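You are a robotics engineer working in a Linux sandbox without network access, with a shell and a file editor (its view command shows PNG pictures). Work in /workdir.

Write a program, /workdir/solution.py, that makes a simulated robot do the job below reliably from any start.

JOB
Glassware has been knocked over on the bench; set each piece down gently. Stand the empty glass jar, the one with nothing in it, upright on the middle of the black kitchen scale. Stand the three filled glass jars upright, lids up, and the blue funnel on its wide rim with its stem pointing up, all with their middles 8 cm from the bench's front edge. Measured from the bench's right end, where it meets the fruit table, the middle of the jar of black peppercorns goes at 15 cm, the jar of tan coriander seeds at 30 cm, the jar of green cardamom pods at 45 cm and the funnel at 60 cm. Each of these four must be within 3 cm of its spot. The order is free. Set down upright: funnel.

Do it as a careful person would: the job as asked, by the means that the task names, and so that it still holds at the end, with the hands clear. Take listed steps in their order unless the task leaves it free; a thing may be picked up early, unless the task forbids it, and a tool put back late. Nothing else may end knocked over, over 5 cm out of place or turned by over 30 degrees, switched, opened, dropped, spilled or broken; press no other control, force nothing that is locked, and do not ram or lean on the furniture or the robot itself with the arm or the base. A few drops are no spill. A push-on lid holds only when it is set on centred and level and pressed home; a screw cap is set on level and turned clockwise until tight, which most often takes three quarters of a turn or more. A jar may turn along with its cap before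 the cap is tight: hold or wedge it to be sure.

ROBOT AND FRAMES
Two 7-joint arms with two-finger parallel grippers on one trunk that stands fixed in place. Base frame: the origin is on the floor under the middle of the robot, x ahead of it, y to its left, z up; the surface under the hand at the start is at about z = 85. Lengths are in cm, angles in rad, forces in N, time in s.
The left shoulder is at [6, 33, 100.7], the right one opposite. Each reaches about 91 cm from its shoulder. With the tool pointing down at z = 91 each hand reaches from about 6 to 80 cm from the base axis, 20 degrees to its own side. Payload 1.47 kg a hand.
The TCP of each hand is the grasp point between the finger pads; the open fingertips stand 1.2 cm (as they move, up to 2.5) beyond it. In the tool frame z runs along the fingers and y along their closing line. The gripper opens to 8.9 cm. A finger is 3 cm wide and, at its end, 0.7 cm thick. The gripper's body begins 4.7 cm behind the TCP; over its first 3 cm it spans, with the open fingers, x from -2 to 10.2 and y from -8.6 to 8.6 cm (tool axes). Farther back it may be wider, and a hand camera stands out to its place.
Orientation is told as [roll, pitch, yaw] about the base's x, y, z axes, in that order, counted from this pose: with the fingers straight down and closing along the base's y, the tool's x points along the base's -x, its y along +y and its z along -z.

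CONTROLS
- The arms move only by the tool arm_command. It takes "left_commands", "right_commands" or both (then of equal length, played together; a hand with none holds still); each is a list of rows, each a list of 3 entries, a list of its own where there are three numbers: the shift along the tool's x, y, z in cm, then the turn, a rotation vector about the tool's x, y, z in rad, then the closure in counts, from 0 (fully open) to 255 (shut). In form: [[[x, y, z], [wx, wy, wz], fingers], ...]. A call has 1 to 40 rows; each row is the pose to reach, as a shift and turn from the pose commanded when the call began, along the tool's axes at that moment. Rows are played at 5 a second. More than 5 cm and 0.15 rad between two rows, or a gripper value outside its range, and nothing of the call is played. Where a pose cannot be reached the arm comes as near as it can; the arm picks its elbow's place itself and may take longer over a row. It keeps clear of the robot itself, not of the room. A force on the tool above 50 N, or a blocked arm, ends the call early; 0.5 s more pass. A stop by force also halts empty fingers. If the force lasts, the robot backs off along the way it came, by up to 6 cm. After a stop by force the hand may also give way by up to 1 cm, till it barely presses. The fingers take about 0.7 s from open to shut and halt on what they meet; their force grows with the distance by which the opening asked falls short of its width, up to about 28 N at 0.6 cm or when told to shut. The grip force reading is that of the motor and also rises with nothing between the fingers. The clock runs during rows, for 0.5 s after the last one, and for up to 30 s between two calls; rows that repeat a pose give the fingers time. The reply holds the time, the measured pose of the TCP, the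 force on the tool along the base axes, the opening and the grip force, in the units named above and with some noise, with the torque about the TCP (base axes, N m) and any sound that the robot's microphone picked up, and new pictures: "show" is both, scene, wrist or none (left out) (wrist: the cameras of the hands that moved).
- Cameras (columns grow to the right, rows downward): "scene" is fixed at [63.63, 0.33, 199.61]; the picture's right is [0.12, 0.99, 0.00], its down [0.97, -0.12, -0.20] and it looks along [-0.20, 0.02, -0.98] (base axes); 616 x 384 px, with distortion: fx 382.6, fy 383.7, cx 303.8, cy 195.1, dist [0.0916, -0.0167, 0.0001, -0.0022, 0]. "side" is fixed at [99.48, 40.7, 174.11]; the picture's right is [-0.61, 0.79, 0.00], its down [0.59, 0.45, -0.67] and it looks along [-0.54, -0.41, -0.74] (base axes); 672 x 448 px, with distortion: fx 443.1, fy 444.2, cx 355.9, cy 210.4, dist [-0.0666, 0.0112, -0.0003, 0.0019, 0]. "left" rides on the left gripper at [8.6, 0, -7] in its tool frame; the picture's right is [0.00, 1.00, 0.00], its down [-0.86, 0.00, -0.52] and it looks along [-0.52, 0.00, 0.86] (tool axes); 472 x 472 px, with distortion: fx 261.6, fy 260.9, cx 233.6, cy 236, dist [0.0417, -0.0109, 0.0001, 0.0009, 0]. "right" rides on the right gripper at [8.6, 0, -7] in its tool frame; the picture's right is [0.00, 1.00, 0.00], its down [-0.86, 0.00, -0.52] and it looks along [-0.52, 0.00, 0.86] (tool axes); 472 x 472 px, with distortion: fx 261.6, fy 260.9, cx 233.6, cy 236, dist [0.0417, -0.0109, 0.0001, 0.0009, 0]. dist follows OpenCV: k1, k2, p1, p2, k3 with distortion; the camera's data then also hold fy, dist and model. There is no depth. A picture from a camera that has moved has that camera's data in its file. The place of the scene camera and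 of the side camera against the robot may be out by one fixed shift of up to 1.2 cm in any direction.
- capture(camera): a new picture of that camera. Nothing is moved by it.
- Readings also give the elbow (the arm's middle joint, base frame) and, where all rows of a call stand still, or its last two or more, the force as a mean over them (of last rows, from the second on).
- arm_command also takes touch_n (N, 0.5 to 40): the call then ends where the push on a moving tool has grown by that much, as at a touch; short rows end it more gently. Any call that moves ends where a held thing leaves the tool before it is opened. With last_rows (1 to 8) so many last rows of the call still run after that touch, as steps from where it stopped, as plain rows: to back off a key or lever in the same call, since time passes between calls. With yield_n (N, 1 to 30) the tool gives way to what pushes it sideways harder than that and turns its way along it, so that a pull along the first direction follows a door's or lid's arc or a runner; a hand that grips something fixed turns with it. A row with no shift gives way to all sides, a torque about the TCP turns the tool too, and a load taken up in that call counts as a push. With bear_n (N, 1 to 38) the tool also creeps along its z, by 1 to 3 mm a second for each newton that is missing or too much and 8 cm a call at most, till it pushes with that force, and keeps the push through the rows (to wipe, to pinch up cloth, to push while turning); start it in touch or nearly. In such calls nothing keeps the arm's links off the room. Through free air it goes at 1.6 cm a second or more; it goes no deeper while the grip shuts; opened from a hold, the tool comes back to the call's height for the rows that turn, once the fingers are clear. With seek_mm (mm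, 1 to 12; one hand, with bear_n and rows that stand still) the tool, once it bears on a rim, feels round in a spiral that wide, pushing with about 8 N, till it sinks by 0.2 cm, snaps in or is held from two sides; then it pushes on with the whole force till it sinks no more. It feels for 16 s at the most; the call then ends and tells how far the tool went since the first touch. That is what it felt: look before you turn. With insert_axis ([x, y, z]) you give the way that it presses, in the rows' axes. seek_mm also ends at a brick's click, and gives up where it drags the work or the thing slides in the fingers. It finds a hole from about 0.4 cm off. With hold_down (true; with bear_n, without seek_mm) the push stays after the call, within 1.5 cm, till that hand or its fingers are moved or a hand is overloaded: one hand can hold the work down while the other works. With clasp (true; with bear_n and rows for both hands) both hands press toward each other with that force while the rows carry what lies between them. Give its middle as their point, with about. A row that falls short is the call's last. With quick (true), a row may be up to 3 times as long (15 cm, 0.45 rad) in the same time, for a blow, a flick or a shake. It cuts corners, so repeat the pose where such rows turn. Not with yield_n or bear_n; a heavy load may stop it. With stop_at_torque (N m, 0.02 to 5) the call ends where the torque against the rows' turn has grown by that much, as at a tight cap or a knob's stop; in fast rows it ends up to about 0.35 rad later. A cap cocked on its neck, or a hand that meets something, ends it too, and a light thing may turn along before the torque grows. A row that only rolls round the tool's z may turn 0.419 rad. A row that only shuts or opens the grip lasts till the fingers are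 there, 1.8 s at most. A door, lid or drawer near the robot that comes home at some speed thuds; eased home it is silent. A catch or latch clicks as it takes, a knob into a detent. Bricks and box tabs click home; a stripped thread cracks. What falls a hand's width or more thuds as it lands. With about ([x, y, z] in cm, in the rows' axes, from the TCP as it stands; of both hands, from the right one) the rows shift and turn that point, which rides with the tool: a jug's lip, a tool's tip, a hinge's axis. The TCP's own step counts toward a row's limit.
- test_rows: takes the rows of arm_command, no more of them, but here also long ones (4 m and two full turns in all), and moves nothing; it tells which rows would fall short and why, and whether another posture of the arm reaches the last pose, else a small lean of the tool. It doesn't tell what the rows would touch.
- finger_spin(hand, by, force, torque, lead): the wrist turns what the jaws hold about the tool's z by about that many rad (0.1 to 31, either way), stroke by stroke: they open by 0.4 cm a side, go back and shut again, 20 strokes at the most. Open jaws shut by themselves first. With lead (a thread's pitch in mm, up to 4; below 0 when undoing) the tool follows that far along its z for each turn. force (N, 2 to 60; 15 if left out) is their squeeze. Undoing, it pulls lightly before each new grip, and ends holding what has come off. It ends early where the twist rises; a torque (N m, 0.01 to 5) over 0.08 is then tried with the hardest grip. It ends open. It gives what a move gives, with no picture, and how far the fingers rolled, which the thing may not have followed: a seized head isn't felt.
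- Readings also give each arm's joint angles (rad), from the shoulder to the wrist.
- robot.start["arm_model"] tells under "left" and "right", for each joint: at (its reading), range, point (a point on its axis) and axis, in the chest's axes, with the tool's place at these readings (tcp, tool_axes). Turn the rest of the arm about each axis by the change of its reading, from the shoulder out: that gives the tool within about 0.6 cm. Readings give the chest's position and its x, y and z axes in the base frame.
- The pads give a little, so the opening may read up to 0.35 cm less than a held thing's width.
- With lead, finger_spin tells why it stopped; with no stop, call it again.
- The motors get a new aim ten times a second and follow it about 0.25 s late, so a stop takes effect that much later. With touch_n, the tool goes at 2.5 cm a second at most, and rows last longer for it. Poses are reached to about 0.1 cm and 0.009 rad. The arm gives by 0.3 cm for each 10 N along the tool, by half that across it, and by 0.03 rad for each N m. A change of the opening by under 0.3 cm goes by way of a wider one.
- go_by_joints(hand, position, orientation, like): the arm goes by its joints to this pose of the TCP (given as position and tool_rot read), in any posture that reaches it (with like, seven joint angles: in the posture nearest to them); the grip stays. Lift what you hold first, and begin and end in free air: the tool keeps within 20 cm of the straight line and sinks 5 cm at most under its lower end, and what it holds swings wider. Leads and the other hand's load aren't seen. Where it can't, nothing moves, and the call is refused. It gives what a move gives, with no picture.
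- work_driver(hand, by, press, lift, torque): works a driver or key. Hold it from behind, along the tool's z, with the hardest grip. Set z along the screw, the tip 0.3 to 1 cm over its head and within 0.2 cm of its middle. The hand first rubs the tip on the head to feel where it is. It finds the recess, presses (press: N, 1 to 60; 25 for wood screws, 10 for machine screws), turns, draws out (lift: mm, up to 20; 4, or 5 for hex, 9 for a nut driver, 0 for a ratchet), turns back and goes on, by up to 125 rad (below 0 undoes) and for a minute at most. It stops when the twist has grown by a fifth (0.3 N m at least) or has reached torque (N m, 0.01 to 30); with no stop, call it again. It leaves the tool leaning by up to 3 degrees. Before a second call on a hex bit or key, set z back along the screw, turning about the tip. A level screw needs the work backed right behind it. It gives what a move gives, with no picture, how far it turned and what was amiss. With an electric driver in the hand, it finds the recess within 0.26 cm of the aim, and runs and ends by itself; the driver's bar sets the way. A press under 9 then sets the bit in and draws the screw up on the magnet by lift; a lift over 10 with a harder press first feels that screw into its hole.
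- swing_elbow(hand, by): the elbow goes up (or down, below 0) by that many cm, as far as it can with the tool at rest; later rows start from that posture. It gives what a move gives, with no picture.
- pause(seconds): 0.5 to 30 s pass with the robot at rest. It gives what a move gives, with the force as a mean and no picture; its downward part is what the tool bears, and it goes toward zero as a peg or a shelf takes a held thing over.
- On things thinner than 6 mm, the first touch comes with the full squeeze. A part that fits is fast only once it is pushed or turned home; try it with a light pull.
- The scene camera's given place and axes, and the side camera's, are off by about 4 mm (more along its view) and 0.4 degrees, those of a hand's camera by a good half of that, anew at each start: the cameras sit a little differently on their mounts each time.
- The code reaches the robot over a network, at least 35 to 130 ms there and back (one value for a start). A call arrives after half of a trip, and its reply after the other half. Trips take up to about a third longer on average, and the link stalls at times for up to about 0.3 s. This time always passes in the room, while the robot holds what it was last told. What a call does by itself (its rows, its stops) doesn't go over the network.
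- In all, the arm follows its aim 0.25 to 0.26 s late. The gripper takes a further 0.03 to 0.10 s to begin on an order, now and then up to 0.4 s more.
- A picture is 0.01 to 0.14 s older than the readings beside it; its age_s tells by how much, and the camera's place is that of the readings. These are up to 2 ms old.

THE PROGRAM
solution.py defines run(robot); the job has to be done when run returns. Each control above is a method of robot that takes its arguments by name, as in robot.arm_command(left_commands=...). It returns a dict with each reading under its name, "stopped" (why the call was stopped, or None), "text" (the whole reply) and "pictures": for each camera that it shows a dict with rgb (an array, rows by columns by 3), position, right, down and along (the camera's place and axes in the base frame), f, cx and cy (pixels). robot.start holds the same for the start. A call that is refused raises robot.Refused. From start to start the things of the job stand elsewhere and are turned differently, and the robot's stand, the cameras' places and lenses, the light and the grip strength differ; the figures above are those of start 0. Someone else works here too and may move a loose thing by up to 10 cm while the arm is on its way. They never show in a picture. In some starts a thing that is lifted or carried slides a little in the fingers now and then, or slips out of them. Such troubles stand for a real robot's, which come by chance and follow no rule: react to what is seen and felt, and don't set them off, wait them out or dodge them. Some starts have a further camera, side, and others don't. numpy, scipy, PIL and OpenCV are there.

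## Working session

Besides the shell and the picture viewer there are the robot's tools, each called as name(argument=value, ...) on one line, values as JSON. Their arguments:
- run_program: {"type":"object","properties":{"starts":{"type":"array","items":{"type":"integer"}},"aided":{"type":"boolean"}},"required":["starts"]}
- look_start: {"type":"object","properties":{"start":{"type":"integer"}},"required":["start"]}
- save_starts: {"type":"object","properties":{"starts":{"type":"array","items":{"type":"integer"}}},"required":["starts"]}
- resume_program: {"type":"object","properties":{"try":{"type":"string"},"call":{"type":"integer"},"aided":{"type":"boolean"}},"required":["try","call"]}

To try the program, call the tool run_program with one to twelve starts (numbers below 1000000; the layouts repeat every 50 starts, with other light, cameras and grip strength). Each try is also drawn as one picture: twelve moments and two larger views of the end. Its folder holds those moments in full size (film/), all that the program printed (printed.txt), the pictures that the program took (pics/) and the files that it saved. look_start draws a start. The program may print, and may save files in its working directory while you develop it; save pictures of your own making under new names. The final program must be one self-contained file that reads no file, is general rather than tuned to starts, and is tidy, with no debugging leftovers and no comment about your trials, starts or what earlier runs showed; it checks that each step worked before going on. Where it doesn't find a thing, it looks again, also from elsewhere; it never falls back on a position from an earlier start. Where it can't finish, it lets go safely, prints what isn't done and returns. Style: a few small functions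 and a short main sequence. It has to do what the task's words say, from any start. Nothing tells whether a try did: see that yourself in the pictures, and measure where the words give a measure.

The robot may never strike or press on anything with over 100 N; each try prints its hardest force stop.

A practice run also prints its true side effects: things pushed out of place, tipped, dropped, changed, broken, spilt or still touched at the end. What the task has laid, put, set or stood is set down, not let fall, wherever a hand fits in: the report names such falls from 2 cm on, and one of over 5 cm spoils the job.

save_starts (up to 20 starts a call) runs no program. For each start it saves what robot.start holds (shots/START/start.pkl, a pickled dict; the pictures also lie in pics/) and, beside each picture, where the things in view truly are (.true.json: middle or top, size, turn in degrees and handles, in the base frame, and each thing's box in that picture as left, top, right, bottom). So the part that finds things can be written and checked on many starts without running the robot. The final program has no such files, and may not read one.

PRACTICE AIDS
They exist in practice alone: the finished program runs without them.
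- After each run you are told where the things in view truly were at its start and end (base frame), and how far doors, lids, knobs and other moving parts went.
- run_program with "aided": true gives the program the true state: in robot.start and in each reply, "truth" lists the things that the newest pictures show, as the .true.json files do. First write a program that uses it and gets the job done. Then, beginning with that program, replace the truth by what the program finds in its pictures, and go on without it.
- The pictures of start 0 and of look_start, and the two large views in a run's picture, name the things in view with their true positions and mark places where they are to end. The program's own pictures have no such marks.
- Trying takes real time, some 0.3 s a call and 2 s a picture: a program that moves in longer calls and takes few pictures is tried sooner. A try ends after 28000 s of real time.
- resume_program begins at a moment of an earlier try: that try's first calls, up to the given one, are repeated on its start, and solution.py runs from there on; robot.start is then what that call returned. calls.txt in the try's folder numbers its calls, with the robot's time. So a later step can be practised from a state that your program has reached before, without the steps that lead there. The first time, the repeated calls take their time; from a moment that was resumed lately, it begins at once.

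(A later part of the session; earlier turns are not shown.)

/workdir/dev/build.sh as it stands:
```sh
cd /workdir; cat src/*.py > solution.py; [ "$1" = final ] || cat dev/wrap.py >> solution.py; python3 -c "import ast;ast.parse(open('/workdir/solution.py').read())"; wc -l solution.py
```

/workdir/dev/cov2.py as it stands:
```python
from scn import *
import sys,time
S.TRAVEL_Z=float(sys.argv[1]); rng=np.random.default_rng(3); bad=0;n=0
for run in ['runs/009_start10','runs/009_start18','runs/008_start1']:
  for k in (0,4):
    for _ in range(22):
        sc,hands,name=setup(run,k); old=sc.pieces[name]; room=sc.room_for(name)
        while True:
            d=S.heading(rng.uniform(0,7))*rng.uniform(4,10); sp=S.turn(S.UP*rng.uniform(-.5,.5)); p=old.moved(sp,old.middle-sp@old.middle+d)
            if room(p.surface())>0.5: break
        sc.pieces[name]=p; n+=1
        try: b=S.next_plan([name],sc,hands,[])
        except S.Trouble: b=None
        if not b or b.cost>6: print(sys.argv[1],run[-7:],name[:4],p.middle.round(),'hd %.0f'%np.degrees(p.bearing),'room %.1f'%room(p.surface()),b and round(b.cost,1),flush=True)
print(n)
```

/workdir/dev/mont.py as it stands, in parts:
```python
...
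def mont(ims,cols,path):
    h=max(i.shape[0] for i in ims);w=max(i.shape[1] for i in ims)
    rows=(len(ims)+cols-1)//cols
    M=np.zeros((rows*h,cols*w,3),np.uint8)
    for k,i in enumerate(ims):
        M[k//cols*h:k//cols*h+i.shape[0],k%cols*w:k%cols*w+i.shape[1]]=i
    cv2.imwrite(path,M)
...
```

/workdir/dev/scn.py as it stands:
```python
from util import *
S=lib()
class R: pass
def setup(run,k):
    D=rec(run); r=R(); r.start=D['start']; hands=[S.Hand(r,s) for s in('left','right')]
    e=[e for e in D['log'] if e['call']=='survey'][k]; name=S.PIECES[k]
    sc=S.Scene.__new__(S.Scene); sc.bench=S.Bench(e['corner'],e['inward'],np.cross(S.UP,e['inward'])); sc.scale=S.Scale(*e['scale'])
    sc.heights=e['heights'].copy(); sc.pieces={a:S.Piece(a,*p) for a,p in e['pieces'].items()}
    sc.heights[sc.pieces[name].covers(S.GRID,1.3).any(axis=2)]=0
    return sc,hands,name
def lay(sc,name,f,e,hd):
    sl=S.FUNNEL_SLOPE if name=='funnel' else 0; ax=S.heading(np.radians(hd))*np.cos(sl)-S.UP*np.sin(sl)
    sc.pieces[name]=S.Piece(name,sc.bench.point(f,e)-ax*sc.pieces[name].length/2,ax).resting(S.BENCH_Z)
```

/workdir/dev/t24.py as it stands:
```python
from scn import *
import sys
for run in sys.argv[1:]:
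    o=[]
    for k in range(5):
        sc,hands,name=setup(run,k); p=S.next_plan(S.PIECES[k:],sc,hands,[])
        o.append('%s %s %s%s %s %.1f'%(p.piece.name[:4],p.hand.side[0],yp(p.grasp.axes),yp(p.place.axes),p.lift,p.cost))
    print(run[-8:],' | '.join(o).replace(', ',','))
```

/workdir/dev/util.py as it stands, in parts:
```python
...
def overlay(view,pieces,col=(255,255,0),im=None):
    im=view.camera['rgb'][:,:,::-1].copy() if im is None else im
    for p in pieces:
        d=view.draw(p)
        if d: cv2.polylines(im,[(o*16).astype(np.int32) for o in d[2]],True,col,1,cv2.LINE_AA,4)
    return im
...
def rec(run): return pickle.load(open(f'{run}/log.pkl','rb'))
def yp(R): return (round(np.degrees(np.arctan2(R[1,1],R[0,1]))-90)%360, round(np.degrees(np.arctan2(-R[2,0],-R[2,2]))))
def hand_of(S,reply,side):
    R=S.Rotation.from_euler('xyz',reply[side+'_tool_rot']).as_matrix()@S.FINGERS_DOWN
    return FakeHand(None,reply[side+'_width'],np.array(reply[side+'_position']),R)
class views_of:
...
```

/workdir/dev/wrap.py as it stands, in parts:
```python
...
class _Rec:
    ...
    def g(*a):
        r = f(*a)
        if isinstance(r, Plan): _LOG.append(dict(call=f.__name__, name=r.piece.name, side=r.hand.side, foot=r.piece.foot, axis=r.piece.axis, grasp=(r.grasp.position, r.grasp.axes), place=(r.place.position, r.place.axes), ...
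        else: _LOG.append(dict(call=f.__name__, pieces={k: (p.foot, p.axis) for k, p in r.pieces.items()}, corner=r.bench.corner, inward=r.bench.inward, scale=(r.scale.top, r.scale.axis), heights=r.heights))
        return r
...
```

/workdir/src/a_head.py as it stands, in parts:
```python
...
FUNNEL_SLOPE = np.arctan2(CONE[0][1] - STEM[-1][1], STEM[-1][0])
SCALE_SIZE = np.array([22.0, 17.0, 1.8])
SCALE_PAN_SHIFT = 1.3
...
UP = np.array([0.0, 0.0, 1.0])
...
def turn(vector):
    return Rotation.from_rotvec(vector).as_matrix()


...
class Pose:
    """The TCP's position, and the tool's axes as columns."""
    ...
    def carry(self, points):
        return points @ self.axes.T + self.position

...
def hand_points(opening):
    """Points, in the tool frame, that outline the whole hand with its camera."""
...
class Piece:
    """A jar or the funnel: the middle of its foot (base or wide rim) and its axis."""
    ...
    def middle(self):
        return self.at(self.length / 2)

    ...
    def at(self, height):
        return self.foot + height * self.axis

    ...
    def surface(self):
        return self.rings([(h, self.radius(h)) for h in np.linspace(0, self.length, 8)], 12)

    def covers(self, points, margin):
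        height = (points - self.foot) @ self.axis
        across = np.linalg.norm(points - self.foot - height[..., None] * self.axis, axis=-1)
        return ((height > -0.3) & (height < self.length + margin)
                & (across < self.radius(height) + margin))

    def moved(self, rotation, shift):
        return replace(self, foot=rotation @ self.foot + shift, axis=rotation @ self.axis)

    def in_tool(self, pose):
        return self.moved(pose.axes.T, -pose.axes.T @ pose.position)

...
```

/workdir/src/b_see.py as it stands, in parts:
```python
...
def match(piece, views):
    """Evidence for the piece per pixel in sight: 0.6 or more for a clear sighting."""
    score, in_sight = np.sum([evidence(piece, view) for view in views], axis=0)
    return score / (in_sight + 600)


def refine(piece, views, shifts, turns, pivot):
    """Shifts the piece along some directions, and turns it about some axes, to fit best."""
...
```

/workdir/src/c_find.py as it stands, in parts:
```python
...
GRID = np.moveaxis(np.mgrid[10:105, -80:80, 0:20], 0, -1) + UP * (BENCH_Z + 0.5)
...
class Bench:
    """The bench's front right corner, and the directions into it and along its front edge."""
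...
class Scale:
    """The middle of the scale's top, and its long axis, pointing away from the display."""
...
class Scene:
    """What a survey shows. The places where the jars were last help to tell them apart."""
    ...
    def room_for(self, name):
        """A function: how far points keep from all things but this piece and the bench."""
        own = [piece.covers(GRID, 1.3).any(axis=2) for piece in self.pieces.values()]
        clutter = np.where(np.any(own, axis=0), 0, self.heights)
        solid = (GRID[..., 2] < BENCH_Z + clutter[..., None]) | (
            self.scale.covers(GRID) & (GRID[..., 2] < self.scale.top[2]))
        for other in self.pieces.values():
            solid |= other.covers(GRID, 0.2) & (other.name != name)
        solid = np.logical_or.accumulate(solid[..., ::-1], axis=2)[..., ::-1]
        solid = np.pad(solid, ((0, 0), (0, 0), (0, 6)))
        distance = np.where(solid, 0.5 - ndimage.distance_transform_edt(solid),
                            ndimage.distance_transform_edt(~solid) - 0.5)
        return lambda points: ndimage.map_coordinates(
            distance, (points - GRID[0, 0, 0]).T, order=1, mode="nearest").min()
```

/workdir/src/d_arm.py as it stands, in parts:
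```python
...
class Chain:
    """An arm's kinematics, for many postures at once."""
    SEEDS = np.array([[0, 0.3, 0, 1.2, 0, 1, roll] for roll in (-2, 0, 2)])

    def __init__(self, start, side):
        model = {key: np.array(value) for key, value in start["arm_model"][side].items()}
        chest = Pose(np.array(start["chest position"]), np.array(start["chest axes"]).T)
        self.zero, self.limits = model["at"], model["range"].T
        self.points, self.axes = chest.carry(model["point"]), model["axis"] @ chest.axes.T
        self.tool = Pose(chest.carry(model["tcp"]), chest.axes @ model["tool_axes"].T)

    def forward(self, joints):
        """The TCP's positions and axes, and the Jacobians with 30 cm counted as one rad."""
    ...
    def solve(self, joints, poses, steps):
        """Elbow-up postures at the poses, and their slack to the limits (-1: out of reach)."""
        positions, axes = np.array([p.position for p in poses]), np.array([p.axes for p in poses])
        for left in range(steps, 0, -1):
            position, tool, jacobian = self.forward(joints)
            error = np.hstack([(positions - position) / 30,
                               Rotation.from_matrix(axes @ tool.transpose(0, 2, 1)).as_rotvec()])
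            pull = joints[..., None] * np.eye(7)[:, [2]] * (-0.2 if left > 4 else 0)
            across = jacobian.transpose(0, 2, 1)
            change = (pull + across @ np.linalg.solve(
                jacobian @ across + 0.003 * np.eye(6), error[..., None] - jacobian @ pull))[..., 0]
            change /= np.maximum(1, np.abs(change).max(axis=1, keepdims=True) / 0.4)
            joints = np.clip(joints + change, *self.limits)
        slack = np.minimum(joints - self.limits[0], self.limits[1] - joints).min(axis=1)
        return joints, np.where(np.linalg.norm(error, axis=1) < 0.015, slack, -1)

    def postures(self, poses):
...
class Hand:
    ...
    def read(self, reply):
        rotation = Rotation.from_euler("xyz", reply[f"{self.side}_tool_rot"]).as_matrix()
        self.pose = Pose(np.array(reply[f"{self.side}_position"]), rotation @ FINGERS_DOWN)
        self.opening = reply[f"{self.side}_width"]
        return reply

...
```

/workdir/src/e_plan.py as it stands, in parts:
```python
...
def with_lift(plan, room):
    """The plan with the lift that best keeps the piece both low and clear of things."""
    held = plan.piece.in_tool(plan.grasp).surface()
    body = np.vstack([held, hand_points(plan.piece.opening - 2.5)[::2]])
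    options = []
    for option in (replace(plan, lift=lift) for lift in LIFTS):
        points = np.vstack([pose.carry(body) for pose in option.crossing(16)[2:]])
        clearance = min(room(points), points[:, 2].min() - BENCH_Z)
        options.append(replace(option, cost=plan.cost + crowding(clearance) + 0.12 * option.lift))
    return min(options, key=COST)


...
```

View /workdir/out/a.png

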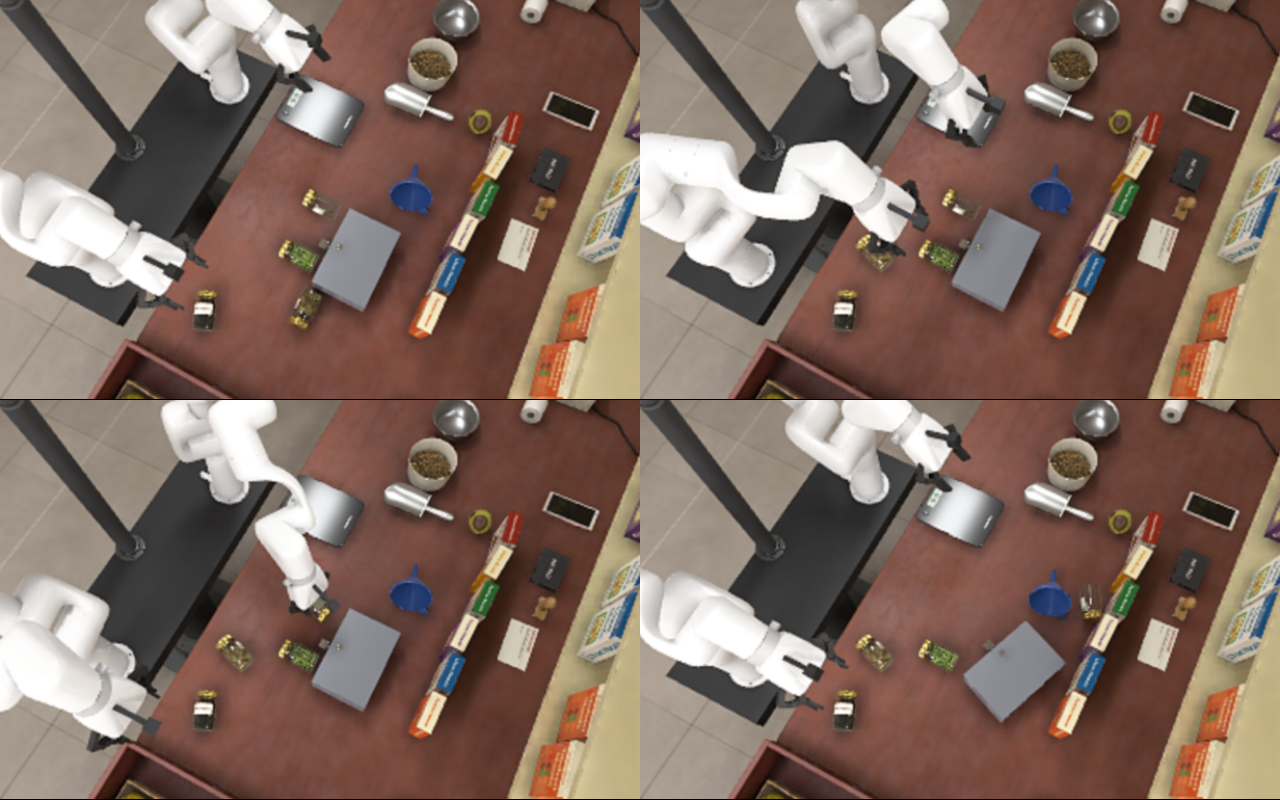

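```bash
cd /workdir && for n in 17 21 20 22; do echo == $n; python3 dev/ev3.py runs/011_start$n | grep -v "PLAN pepp\|PLAN card" | cut -c1-170; done
```

```text
== 17
135 scrambled
173 PLAN cori right [ 62. -26.  88.] (196, -55) roll 0.00 (166, 35) [ 31. -22.  91.] 4.5 2.4
200 PLAN empt left [47.  3. 88.] (55, -55) roll 0.00 (85, 35) [36. 28. 93.] 4.5 2.6
    214 #179 STOP ['carry', 'move'] in row 11 (left hand): the held thing left the tool; t t 437.5 [42.47, 17.92, 95.26] w 0.0 [-0.4, -1.0, 2.0]
251 PLAN empt left [53. 27. 88.] (247, -25) roll 0.00 (180, -25) [42.  4. 88.] 13 4.8
271 PLAN empt left [46. 11. 88.] (61, -35) roll 0.00 (91, 55) [36. 28. 93.] 10 5.6
    280 #232 STOP ['pick', 'move'] in row 2 (left hand): the force on the tool changed by t 578.6 [48.62, 16.1, 91.73] w 7.75 [-0.1, -0.7, 0.6]
290 PLAN funn left [51. 28. 90.] (153, 25) roll 0.00 (213, -88) [29.  8. 94.] 8 4.3
    292 REFUSED go_by_joints [ 59.  24. 108.] [ 0.24  0.87 -0.04  0.4  -0.11  2.29 -0.31]
301 PLAN funn left [51. 28. 90.] (153, 25) roll -0.00 (63, -88) [31. 10. 94.] 8 4.4
    303 REFUSED go_by_joints [ 59.  24. 108.] [ 0.24  0.87 -0.04  0.4  -0.11  2.29 -0.31]
312 PLAN funn left [51. 28. 90.] (154, 25) roll 0.00 (214, -88) [29.  8. 94.] 8 5.0
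    314 REFUSED go_by_joints [ 59.  24. 108.] [ 0.24  0.87 -0.04  0.4  -0.1   2.29 -0.3 ]
323 PLAN funn left [51. 28. 90.] (153, 25) roll 0.00 (93, -88) [30. 10. 94.] 10 5.1
    325 REFUSED go_by_joints [ 59.  24. 108.] [ 0.24  0.87 -0.04  0.4  -0.1   2.29 -0.31]
334 PLAN empt left [46. 11. 88.] (61, -35) roll 0.00 (91, 55) [36. 28. 93.] 10 6.6
    343 #283 STOP ['pick', 'move'] in row 2 (left hand): the force on the tool changed by t 720.0 [48.47, 15.93, 91.56] w 7.77 [-0.3, 0.2, 0.5]
353 PLAN funn left [51. 28. 90.] (153, 25) roll 0.00 (3, -88) [32.  9. 94.] 8 5.3
    355 REFUSED go_by_joints [ 59.  24. 108.] [ 0.24  0.87 -0.03  0.4  -0.12  2.29 -0.32]
364 PLAN empt left [46. 11. 88.] (61, -35) roll -0.00 (241, 55) [36. 29. 93.] 10 7.0
    367 left hand would fall short: row 8, 9, 10 (row 8: joint 2, 7 at its end (1 is at the shoulder); short by 0.6 cm and 1.012 rad; anot
377 PLAN funn left [51. 28. 90.] (153, 25) roll -0.00 (63, -88) [31. 10. 94.] 8 5.5
    379 REFUSED go_by_joints [ 59.  24. 108.] [ 0.24  0.87 -0.03  0.4  -0.12  2.29 -0.32]
388 PLAN empt left [46. 11. 88.] (61, -35) roll 0.00 (91, 55) [36. 28. 93.] 8 7.1
    397 #327 STOP ['pick', 'move'] in row 2 (left hand): the force on the tool changed by t 839.9 [48.68, 15.84, 91.31] w 7.76 [-0.4, 0.2, -0.4]
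407 PLAN funn left [51. 28. 90.] (152, 25) roll 0.00 (182, -88) [29.  8. 94.] 10 5.5
436 PLAN empt left [46. 11. 88.] (61, -45) roll 0.00 (151, 45) [36. 28. 93.] 4.5 4.4
== 21
    115 REFUSED go_by_joints [ 72.  17. 108.] [0.13 0.91 0.04 0.4  0.22 1.73 1.98]
119 scrambled
130 PLAN cori right [ 57. -26.  88.] (225, -45) roll 0.00 (285, 45) [ 35. -26.  91.] 4.5 2.3
184 PLAN empt left [47.  9. 88.] (132, 5) roll 0.00 (72, -85) [41. 24. 92.] 4.5 3.4
211 PLAN funn left [74.  9. 90.] (102, -55) roll 0.00 (252, 58) [36.  4. 95.] 6 3.2
    249 #208 STOP ['pick', 'move'] in row 2 (right hand): the force on the tool changed b t 483.7 [41.92, -36.29, 89.59] w 7.68 [-0.5, 0.0, 0.9]
    268 #223 STOP ['pick', 'move'] in row 2 (right hand): the force on the tool changed b t 526.0 [41.84, -36.5, 89.45] w 7.67 [0.8, -0.3, -0.1]
== 20
    77 #66 STOP ['put_back', 'rise'] in row 1 (right hand): the held thing left the tool; t t 160.5 [36.1, 41.98, 119.99] w 8.88 [0.0, -0.9, -0.4]
134 scrambled
172 PLAN cori right [ 34. -25.  88.] (102, -45) roll 0.00 (132, 45) [ 31. -23.  91.] 4.5 3.2
226 PLAN empt left [52. -0. 88.] (87, -45) roll 0.00 (87, 45) [35. 27. 93.] 4.5 3.0
    240 #200 STOP ['carry', 'move'] in row 4 (left hand): the held thing left the tool; th t 477.0 [49.25, 9.37, 93.5] w 0.01 [-1.1, 0.0, 1.1]
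250 PLAN empt left [50.  2. 88.] (86, -45) roll 0.00 (146, 45) [36. 27. 93.] 4.5 2.1
277 PLAN funn left [56. 22. 90.] (187, 5) roll 0.00 (315, 5) [52. 24. 89.] 3 0.9
304 PLAN funn left [58. 17. 90.] (135, -55) roll 0.00 (165, 58) [32.  7. 95.] 8 3.7
== 22
135 scrambled
    159 #134 STOP ['carry', 'move'] in row 3 (right hand): the held thing left the tool; t t 314.6 [35.97, 41.76, 120.08] w 8.87 [0.0, 0.3, 0.6]
    160 #135 STOP ['rest', 'rise'] in row 2 (right hand): the held thing left the tool; t t 315.5 [35.88, 41.83, 120.07] w 8.87 [-1.9, 0.8, 0.0]
197 PLAN cori right [ 39. -31.  88.] (87, -45) roll 0.00 (147, 45) [ 30. -27.  91.] 4.5 2.4
    210 #175 STOP ['carry', 'move'] in row 3 (right hand): the held thing left the tool; t t 415.6 [36.23, 41.89, 119.93] w 8.87 [0.1, 1.2, -0.2]
220 PLAN cori right [ 39. -31.  88.] (88, -45) roll -0.00 (208, 45) [ 30. -27.  91.] 4.5 2.5
274 PLAN empt left [45.  7. 88.] (188, -45) roll 0.00 (128, 45) [35. 23. 93.] 4.5 2.2
301 PLAN funn left [64. 10. 90.] (195, -55) roll -0.00 (195, 58) [31.  3. 95.] 8 3.2
    315 #260 STOP ['rest', 'rise'] in row 2 (left hand): the held thing left the tool; th t 628.4 [55.33, 7.38, 96.31] w 0.0 [-0.7, 0.9, 1.9]
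325 PLAN funn right [64. 11. 90.] (195, -55) roll 0.00 (195, 58) [31.  3. 95.] 8 3.2
```

```bash
cd /workdir && python3 dev/ev3.py runs/011_start21 235 275 | cut -c1-170; cat > dev/t26.py <<'E'
from scn import *
import sys
def scene_at(run,i):
    D=rec(run); L=D['log']; e=next(x for x in L[i::-1] if x['call']=='survey'); pl=next(x for x in L[i::-1] if x['call']=='next_plan')
    sc=S.Scene.__new__(S.Scene); sc.bench=S.Bench(e['corner'],e['inward'],np.cross(S.UP,e['inward'])); sc.scale=S.Scale(*e['scale'])
    sc.heights=e['heights'].copy(); sc.pieces={a:S.Piece(a,*p) for a,p in e['pieces'].items()}
    return D,sc,pl
if __name__=='__main__':
  ims=[]
  for run,i in (('runs/011_start17',280),('runs/011_start21',249)):
    D,sc,pl=scene_at(run,i); room=sc.room_for(pl['name']); h=hand_of(S,D['log'][i]['reply'],pl['side']); out=S.hand_points(7.7)
    print({k[:4]:(p.middle.round(1).tolist(),p.axis.round(1).tolist()) for k,p in sc.pieces.items()})
    for nm,P in(('grasp',S.Pose(*pl['grasp'])),('stop',h.pose)):
        d=np.array([room(q[None]) for q in P.carry(out)]); j=d.argmin(); print(nm,P.position.round(1),d.min().round(2),out[j].round(1),P.carry(out)[j].round(1))
    V=views_of(S,D)[i-2][0]; ims.append(overlay(V,sc.pieces.values()))
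  mont(ims,2,'out/a.png')
E
python3 dev/t26.py
```

```text
240 PLAN pepp right [ 44. -42.  88.] (106, -45) roll -0.00 (136, 45) [ 35. -42.  91.] 4.5 5.8
    249 #208 STOP ['pick', 'move'] in row 2 (right hand): the force on the tool changed b t 483.7 [41.92, -36.29, 89.59] w 7.68 [-0.5, 0.0, 0.9]
259 PLAN pepp right [ 44. -42.  88.] (106, -45) roll 0.00 (196, 45) [ 36. -42.  91.] 4.5 5.9
    268 #223 STOP ['pick', 'move'] in row 2 (right hand): the force on the tool changed b t 526.0 [41.84, -36.5, 89.45] w 7.67 [0.8, -0.3, -0.1]
{'funn': ([55.9, 25.1, 87.9], [0.8, -0.4, -0.4]), 'pepp': ([30.1, -36.6, 89.8], [0.0, 0.0, 1.0]), 'cori': ([30.2, -21.4, 89.8], [0.0, 0.0, 1.0]), 'card': ([30.6, -6.7, 89.8], [0.0, 0.0, 1.0]), 'empt': ([48.1, 15.6, 87.6], [0.5, 0.9, 0.0])}
grasp [48.6 16.5 88.3] 0.11 [-2.   1.2 -7.7] [50.5 22.4 93.4]
stop [48.6 16.1 91.7] 2.18 [-2.   2.5 -4.9] [48.5 21.2 94.6]
{'funn': ([35.5, 3.4, 91.2], [0.0, 0.0, 1.0]), 'pepp': ([42.3, -37.7, 87.6], [-0.3, 1.0, 0.0]), 'cori': ([35.0, -27.0, 89.8], [0.0, 0.0, 1.0]), 'card': ([35.4, -12.1, 89.8], [0.0, 0.0, 1.0]), 'empt': ([40.9, 22.9, 91.6], [0.0, 0.0, 1.0])}
grasp [ 42.  -36.6  88.2] -0.45 [ -3.8   2.4 -10. ] [ 37.  -27.9  92.6]
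stop [ 41.9 -36.3  89.6] -0.52 [ -3.8   2.4 -10. ] [ 36.9 -27.6  94. ]
```

View /workdir/out/a.png

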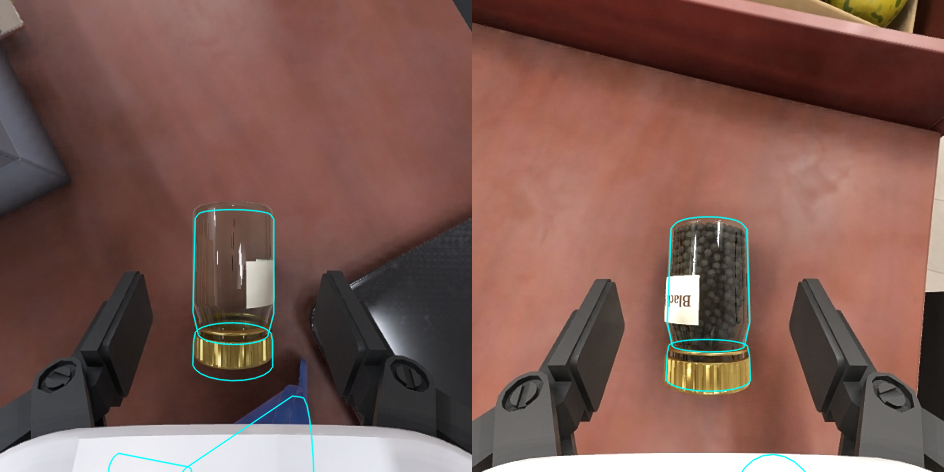

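```bash
cd /workdir && cat > dev/t27.py <<'E'
from scn import *
import sys
for run in sys.argv[1:]:
    D=rec(run); L=D['log']; pl=None; o=[]
    for i,e in enumerate(L):
        if e['call']=='confirmed': pl=e if e['name']=='funnel' else None; o and print(run[5:],*o); o=[]
        r=e.get('reply')
        if pl and r and e['call']=='arm_command' and 'carry' in e['stack']:
            T=[t for t in r.get('truth',[]) if t['name']=='funnel']
            if not T: continue
            h=hand_of(S,r,pl['side']); held=S.Piece('funnel',pl['foot'],pl['axis']).in_tool(S.Pose(*pl['grasp'])); p=held.moved(h.pose.axes,h.pose.position)
            if not o: o.append('%s->%s L%s w%.2f'%(yp(pl['grasp'][1]),yp(pl['place'][1]),pl['lift'],h.opening))
            o.append('| tilt %.0f true %.0f dz %.1f'%(np.degrees(np.arccos(p.axis[2])),T[0]['tilt'],T[0]['centre'][2]-p.middle[2]))
    o and print(run[5:],*o)
E
python3 dev/t27.py runs/008_* runs/009_* runs/010_* runs/011_*
```

```text
008_start1 (103, -55)->(132, 58) L8 w1.85 | tilt 113 true 113 dz -0.4 | tilt 0 true 2 dz -0.1 | tilt 2 true 3 dz -0.1
008_start12 (103, -55)->(133, 58) L8 w1.80 | tilt 112 true 112 dz -0.4 | tilt 0 true 1 dz -0.0 | tilt 0 true 0 dz -0.0
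008_start18 (102, -55)->(133, 58) L8 w1.80 | tilt 113 true 113 dz -0.5 | tilt 0 true 1 dz -0.2 | tilt 1 true 1 dz -0.2
008_start2 (103, -55)->(133, 58) L8 w1.85 | tilt 112 true 112 dz -0.4 | tilt 1 true 1 dz -0.6 | tilt 1 true 2 dz -0.6
008_start7 (102, -55)->(132, 58) L8 w1.81 | tilt 112 true 113 dz -0.3 | tilt 0 true 1 dz -0.3 | tilt 5 true 5 dz -0.3
008_start9 (102, -55)->(133, 58) L8 w1.84 | tilt 113 true 113 dz -0.6 | tilt 0 true 1 dz -0.1 | tilt 1 true 1 dz -0.1
009_start10 (103, -55)->(253, 58) L6 w1.83 | tilt 112 true 112 dz -0.2 | tilt 0 true 1 dz -0.1 | tilt 1 true 1 dz -0.2
009_start18 (102, -45)->(133, 68) L8 w1.82 | tilt 112 true 113 dz -0.5 | tilt 0 true 2 dz -0.2 | tilt 1 true 2 dz -0.1
009_start3 (103, -55)->(132, 58) L8 w1.77 | tilt 113 true 113 dz -0.4 | tilt 0 true 2 dz -0.4 | tilt 0 true 2 dz -0.4
009_start5 (103, -55)->(132, 58) L8 w1.80 | tilt 113 true 112 dz -0.5 | tilt 0 true 0 dz -0.2 | tilt 3 true 2 dz -0.3
009_start6 (102, -55)->(132, 58) L8 w1.80 | tilt 112 true 112 dz -0.4 | tilt 0 true 1 dz -0.4 | tilt 0 true 1 dz -0.3
009_start8 (102, -55)->(134, 58) L8 w1.87 | tilt 112 true 112 dz -0.4 | tilt 0 true 1 dz -0.1 | tilt 1 true 2 dz -0.1
010_start11 (102, -15)->(224, -15) L6 w1.80 | tilt 112 true 112 dz -0.3 | tilt 112 true 112 dz -0.3
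010_start11 (44, 25)->(14, -88) L8 w1.81 | tilt 113 true 113 dz -0.5 | tilt 0 true 1 dz -0.1 | tilt 9 true 9 dz 0.0
010_start13 (102, -15)->(170, -15) L3 w1.80 | tilt 113 true 113 dz -0.3 | tilt 113 true 113 dz -0.4
010_start13 (171, -55)->(321, 58) L6 w1.83 | tilt 113 true 113 dz -0.2 | tilt 0 true 1 dz -0.1 | tilt 1 true 2 dz -0.0
010_start14 (101, -15)->(260, -15) L6 w1.79 | tilt 112 true 112 dz -0.6 | tilt 113 true 112 dz -0.6
010_start14 (259, -15)->(180, -15) L3 w1.80 | tilt 112 true 112 dz -0.5 | tilt 112 true 112 dz -0.5
010_start14 (181, -55)->(181, 58) L8 w1.84 | tilt 112 true 112 dz -0.4 | tilt 0 true 1 dz -0.2 | tilt 1 true 1 dz -0.1
010_start15 (102, -15)->(259, -15) L6 w1.79 | tilt 112 true 112 dz -0.3 | tilt 113 true 112 dz -0.3
010_start15 (258, -15)->(180, -15) L3 w1.79 | tilt 113 true 113 dz -0.5 | tilt 113 true 113 dz -0.5
010_start15 (181, -55)->(181, 58) L8 w1.82 | tilt 113 true 113 dz -0.5 | tilt 0 true 1 dz -0.1 | tilt 1 true 2 dz -0.1
010_start16 (102, -25)->(106, -25) L8 w1.78 | tilt 113 true 112 dz -0.4 | tilt 113 true 112 dz -0.4
010_start16 (104, -45)->(133, 68) L8 w1.81 | tilt 113 true 113 dz -0.4 | tilt 0 true 0 dz -0.2 | tilt 2 true 2 dz -0.3
011_start17 (282, 15)->(167, 15) L3 w1.80 | tilt 112 true 113 dz -0.4 | tilt 112 true 113 dz -0.4
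011_start17 (154, 25)->(182, -88) L10 w1.80 | tilt 113 true 113 dz -0.4 | tilt 1 true 2 dz -0.8 | tilt 6 true 8 dz -0.7
011_start19 (284, 15)->(190, 15) L4.5 w1.82 | tilt 112 true 84 dz -1.7 | tilt 113 true 83 dz -1.8
011_start19 (104, -55)->(254, 58) L6 w1.78 | tilt 112 true 112 dz -0.5 | tilt 0 true 0 dz -0.5 | tilt 7 true 8 dz -0.6
011_start20 (283, -5)->(187, -5) L3 w1.78 | tilt 112 true 112 dz -0.5 | tilt 113 true 113 dz -0.5
011_start20 (187, 5)->(315, 5) L3 w1.81 | tilt 113 true 113 dz -0.7 | tilt 113 true 113 dz -0.7
011_start20 (133, -55)->(165, 58) L8 w1.84 | tilt 113 true 113 dz -0.5 | tilt 0 true 1 dz -0.2 | tilt 2 true 3 dz -0.2
011_start21 (103, -55)->(252, 58) L6 w1.87 | tilt 113 true 112 dz -0.5 | tilt 0 true 1 dz -0.1 | tilt 4 true 3 dz -0.1
011_start22 (103, -15)->(195, -15) L3 w1.79 | tilt 113 true 112 dz -0.6 | tilt 113 true 97 dz -1.5
011_start22 (195, -55)->(195, 58) L8 w0.00 | tilt 112 true 113 dz -8.4
011_start22 (195, -55)->(195, 58) L8 w1.82 | tilt 113 true 113 dz -0.4 | tilt 0 true 2 dz -0.4 | tilt 0 true 2 dz -0.5
```

```bash
cd /workdir && python3 - <<'E'
def sub(f,a,b):
    s=open(f).read(); assert s.count(a)==1,(f,a,s.count(a)); open(f,'w').write(s.replace(a,b))
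sub('src/d_arm.py','''        return joints, np.where(np.linalg.norm(error, axis=1) < 0.015, slack, -1)
''','''        reached = (np.linalg.norm(error, axis=1) < 0.015) & (joints[:, 3] > self.LEAST_BEND)
        return joints, np.where(reached, slack, -1)
''')
sub('src/d_arm.py','''for roll in (-2, 0, 2)])
''','''for roll in (-2, 0, 2)])
    LEAST_BEND = 0.6
''')
sub('src/c_find.py','''        for other in self.pieces.values():
            solid |= other.covers(GRID, 0.2) & (other.name != name)
''','''        for other in self.pieces.values():
            if other.name != name:
                margin = 2 if other.name == "funnel" else 1
                solid |= ndimage.binary_dilation(other.covers(GRID, 0.1), iterations=margin)
''')
sub('src/e_plan.py','''    held = plan.piece.in_tool(plan.grasp).surface()
    body = np.vstack([held, hand_points(plan.piece.opening - 2.5)[::2]])
''','''    held = plan.piece.in_tool(plan.grasp)
    body = np.vstack([held.surface(), hand_points(held.opening - 2.5)[::2]])
    if held.name == "funnel":
        sag = turn(FUNNEL_SAG * np.cross(held.axis, UP @ plan.grasp.axes))
        body = np.vstack([body, held.surface() @ sag.T])
''')
sub('src/a_head.py','''SCALE_SIZE =''','''FUNNEL_SAG = 0.45
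SCALE_SIZE =''')
s=open('dev/cov2.py').read()
open('dev/cov2.py','w').write(s)
E
export OMP_NUM_THREADS=1
(timeout 500 python3 dev/cov2.py 108 > out/c2.txt & timeout 500 python3 dev/cov2.py 104 > out/c1.txt; wait); cat out/c1.txt out/c2.txt;  python3 dev/t24.py runs/009_start{3,5,8,10,18} runs/008_start{1,2,7,12}
```

```text
104 start10 funn [72. 25. 88.] hd 85 room 0.8 6.1
104 start18 funn [72. 35. 88.] hd 74 room 3.8 6.1
104 start18 funn [71. 27. 88.] hd 77 room 1.6 6.1
104 start18 funn [76. 30. 88.] hd 76 room 0.6 7.4
104 _start1 funn [78. 12. 88.] hd 97 room 0.6 6.7
104 _start1 funn [72. 26. 88.] hd 80 room 0.7 6.1
132
108 start10 funn [72. 25. 88.] hd 85 room 0.8 6.1
108 start10 funn [69. 23. 88.] hd 82 room 3.5 6.1
108 start18 funn [72. 35. 88.] hd 74 room 3.8 6.1
108 start18 funn [71. 27. 88.] hd 77 room 1.6 6.1
108 start18 funn [76. 30. 88.] hd 76 room 0.6 6.9
108 start18 funn [67. 37. 88.] hd 79 room 6.5 6.1
108 _start1 funn [78. 12. 88.] hd 97 room 0.6 7.4
108 _start1 funn [72. 26. 88.] hd 80 room 0.7 6.1
132
9_start3 pepp r (270,-20)(270,-20) 8 1.5 | cori r (270,-55)(240,35) 4.5 2.2 | card r (181,-45)(181,45) 4.5 2.8 | empt l (180,-45)(180,45) 4.5 2.0 | funn l (102,-55)(192,58) 8 3.3
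9_start5 pepp r (270,-20)(300,-20) 8 1.6 | cori r (270,-55)(180,35) 3 2.3 | card r (181,-55)(181,35) 4.5 2.2 | empt l (180,-45)(180,45) 4.5 2.0 | funn l (102,-55)(192,58) 8 3.3
9_start8 pepp r (270,-20)(300,-20) 8 1.5 | cori r (270,-55)(240,35) 4.5 2.3 | card r (180,-45)(180,45) 4.5 2.2 | empt l (180,-45)(180,45) 4.5 2.0 | funn l (104,-55)(194,58) 8 3.3
_start10 pepp r (120,-20)(60,-20) 8 1.8 | cori r (271,-55)(181,35) 3 2.3 | card r (180,-55)(180,35) 4.5 2.2 | empt l (180,-45)(180,45) 4.5 2.0 | funn l (103,-55)(193,58) 8 3.8
_start18 pepp r (270,-20)(300,-20) 8 1.7 | cori r (269,-55)(299,35) 3 2.3 | card l (180,-55)(180,35) 4.5 2.1 | empt l (180,-45)(180,45) 4.5 2.2 | funn l (103,-45)(193,68) 8 3.9
8_start1 pepp r (120,-20)(60,-20) 8 1.4 | cori r (271,-55)(271,35) 4.5 2.4 | card r (180,-45)(180,45) 4.5 2.2 | empt l (180,-45)(180,45) 4.5 2.0 | funn l (102,-55)(192,58) 8 4.7
8_start2 pepp r (270,-20)(270,-20) 8 1.4 | cori r (270,-55)(240,35) 4.5 2.3 | card r (180,-45)(180,45) 4.5 2.8 | empt l (179,-45)(179,45) 4.5 2.0 | funn l (103,-55)(193,58) 8 3.3
8_start7 pepp r (270,-20)(300,-20) 8 1.5 | cori r (270,-55)(270,35) 4.5 2.2 | card r (181,-45)(181,45) 4.5 2.2 | empt l (180,-45)(180,45) 4.5 2.0 | funn l (102,-55)(192,58) 8 3.3
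_start12 pepp r (270,-20)(300,-20) 8 1.5 | cori r (270,-55)(270,35) 3 2.5 | card r (181,-45)(181,45) 4.5 2.2 | empt l (180,-45)(180,45) 4.5 2.0 | funn l (103,-55)(193,58) 8 3.3
```

```bash
cd /workdir && cat > dev/t28.py <<'E'
from scn import *
import sys
for run in sys.argv[1:]:
    D=rec(run); L=D['log']; VV=views_of(S,D)
    for i,e in enumerate(L):
        if e['call']=='confirmed': pl=e
        if e['call']=='capture' and 'carry' in e['stack']:
            V=VV[i][0]; h=V.hand; held=S.Piece('funnel',pl['foot'],pl['axis']).in_tool(S.Pose(*pl['grasp'])); f=held.moved(h.pose.axes,h.pose.position); piv=f.at(8.8); o=[]
            for a,dz in ((0,0),(-.3,0),(-.6,0),(.3,0),(.6,0),(0,1.5),(-.5,1.5),(.5,1.5)):
                Rm=S.turn(h.pose.axes[:,1]*a); g=f.moved(Rm,piv-Rm@piv+dz*S.UP)
                s=S.refine(g,[V],[g.axis],[h.pose.axes[:,1]],g.at(8.8))
                o.append('%3.0f/%.1f/m%.2f'%(np.degrees(np.arccos(s.axis[2])),s.foot[2]-f.foot[2],S.match(s,[V])))
            print(run[5:],yp(h.pose.axes),*o)
E
python3 dev/t28.py runs/009_start{3,5,10,18} runs/010_start11 runs/011_start{17,19}
```

```text
009_start3 (132, 57)   1/-0.3/m0.90   2/-0.3/m0.90   3/-0.3/m0.91   0/-0.3/m0.90   0/-0.2/m0.89   1/-0.3/m0.90  11/-0.4/m0.91   6/-0.2/m0.87
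009_start5 (132, 57)   3/-0.2/m0.85   3/-0.2/m0.85   2/-0.2/m0.86   3/-0.1/m0.84   4/-0.1/m0.84   3/-0.2/m0.85   7/-0.4/m0.86  12/-0.2/m0.81
009_start10 (253, 58)   3/-0.0/m0.89   3/-0.0/m0.89   3/-0.0/m0.88   2/-0.0/m0.89   2/-0.1/m0.88   3/-0.0/m0.88  13/-0.5/m0.91   7/-0.2/m0.90
009_start18 (133, 67)   2/-0.3/m0.89   4/-0.3/m0.88   5/-0.3/m0.88   0/-0.4/m0.92   1/-0.4/m0.92   1/-0.3/m0.90  12/-0.5/m0.89   5/-0.6/m0.89
010_start11 (13, -88)  10/-0.2/m0.82  12/-0.1/m0.82  46/2.4/m0.84   8/-0.3/m0.82   9/-0.5/m0.83   5/-0.2/m0.82  49/3.1/m0.83   2/-1.0/m0.84
011_start17 (183, -88)   1/-1.0/m0.86  18/-0.7/m0.86  35/0.6/m0.86   9/-0.6/m0.86  14/-0.4/m0.86   1/-1.0/m0.86  26/0.3/m0.85  19/-0.5/m0.86
011_start19 (254, 58)   7/-0.1/m0.74   7/-0.2/m0.75   6/-0.2/m0.75   8/-0.1/m0.73   8/-0.1/m0.73   8/-0.1/m0.74   3/-0.2/m0.76  16/-0.1/m0.71
```

```bash
cd /workdir && sh dev/build.sh && cat dev/scr.py >> solution.py; df -h . | tail -1
```

```text
995 solution.py
/dev/vda        252G  3.9G   78G   5% /
```

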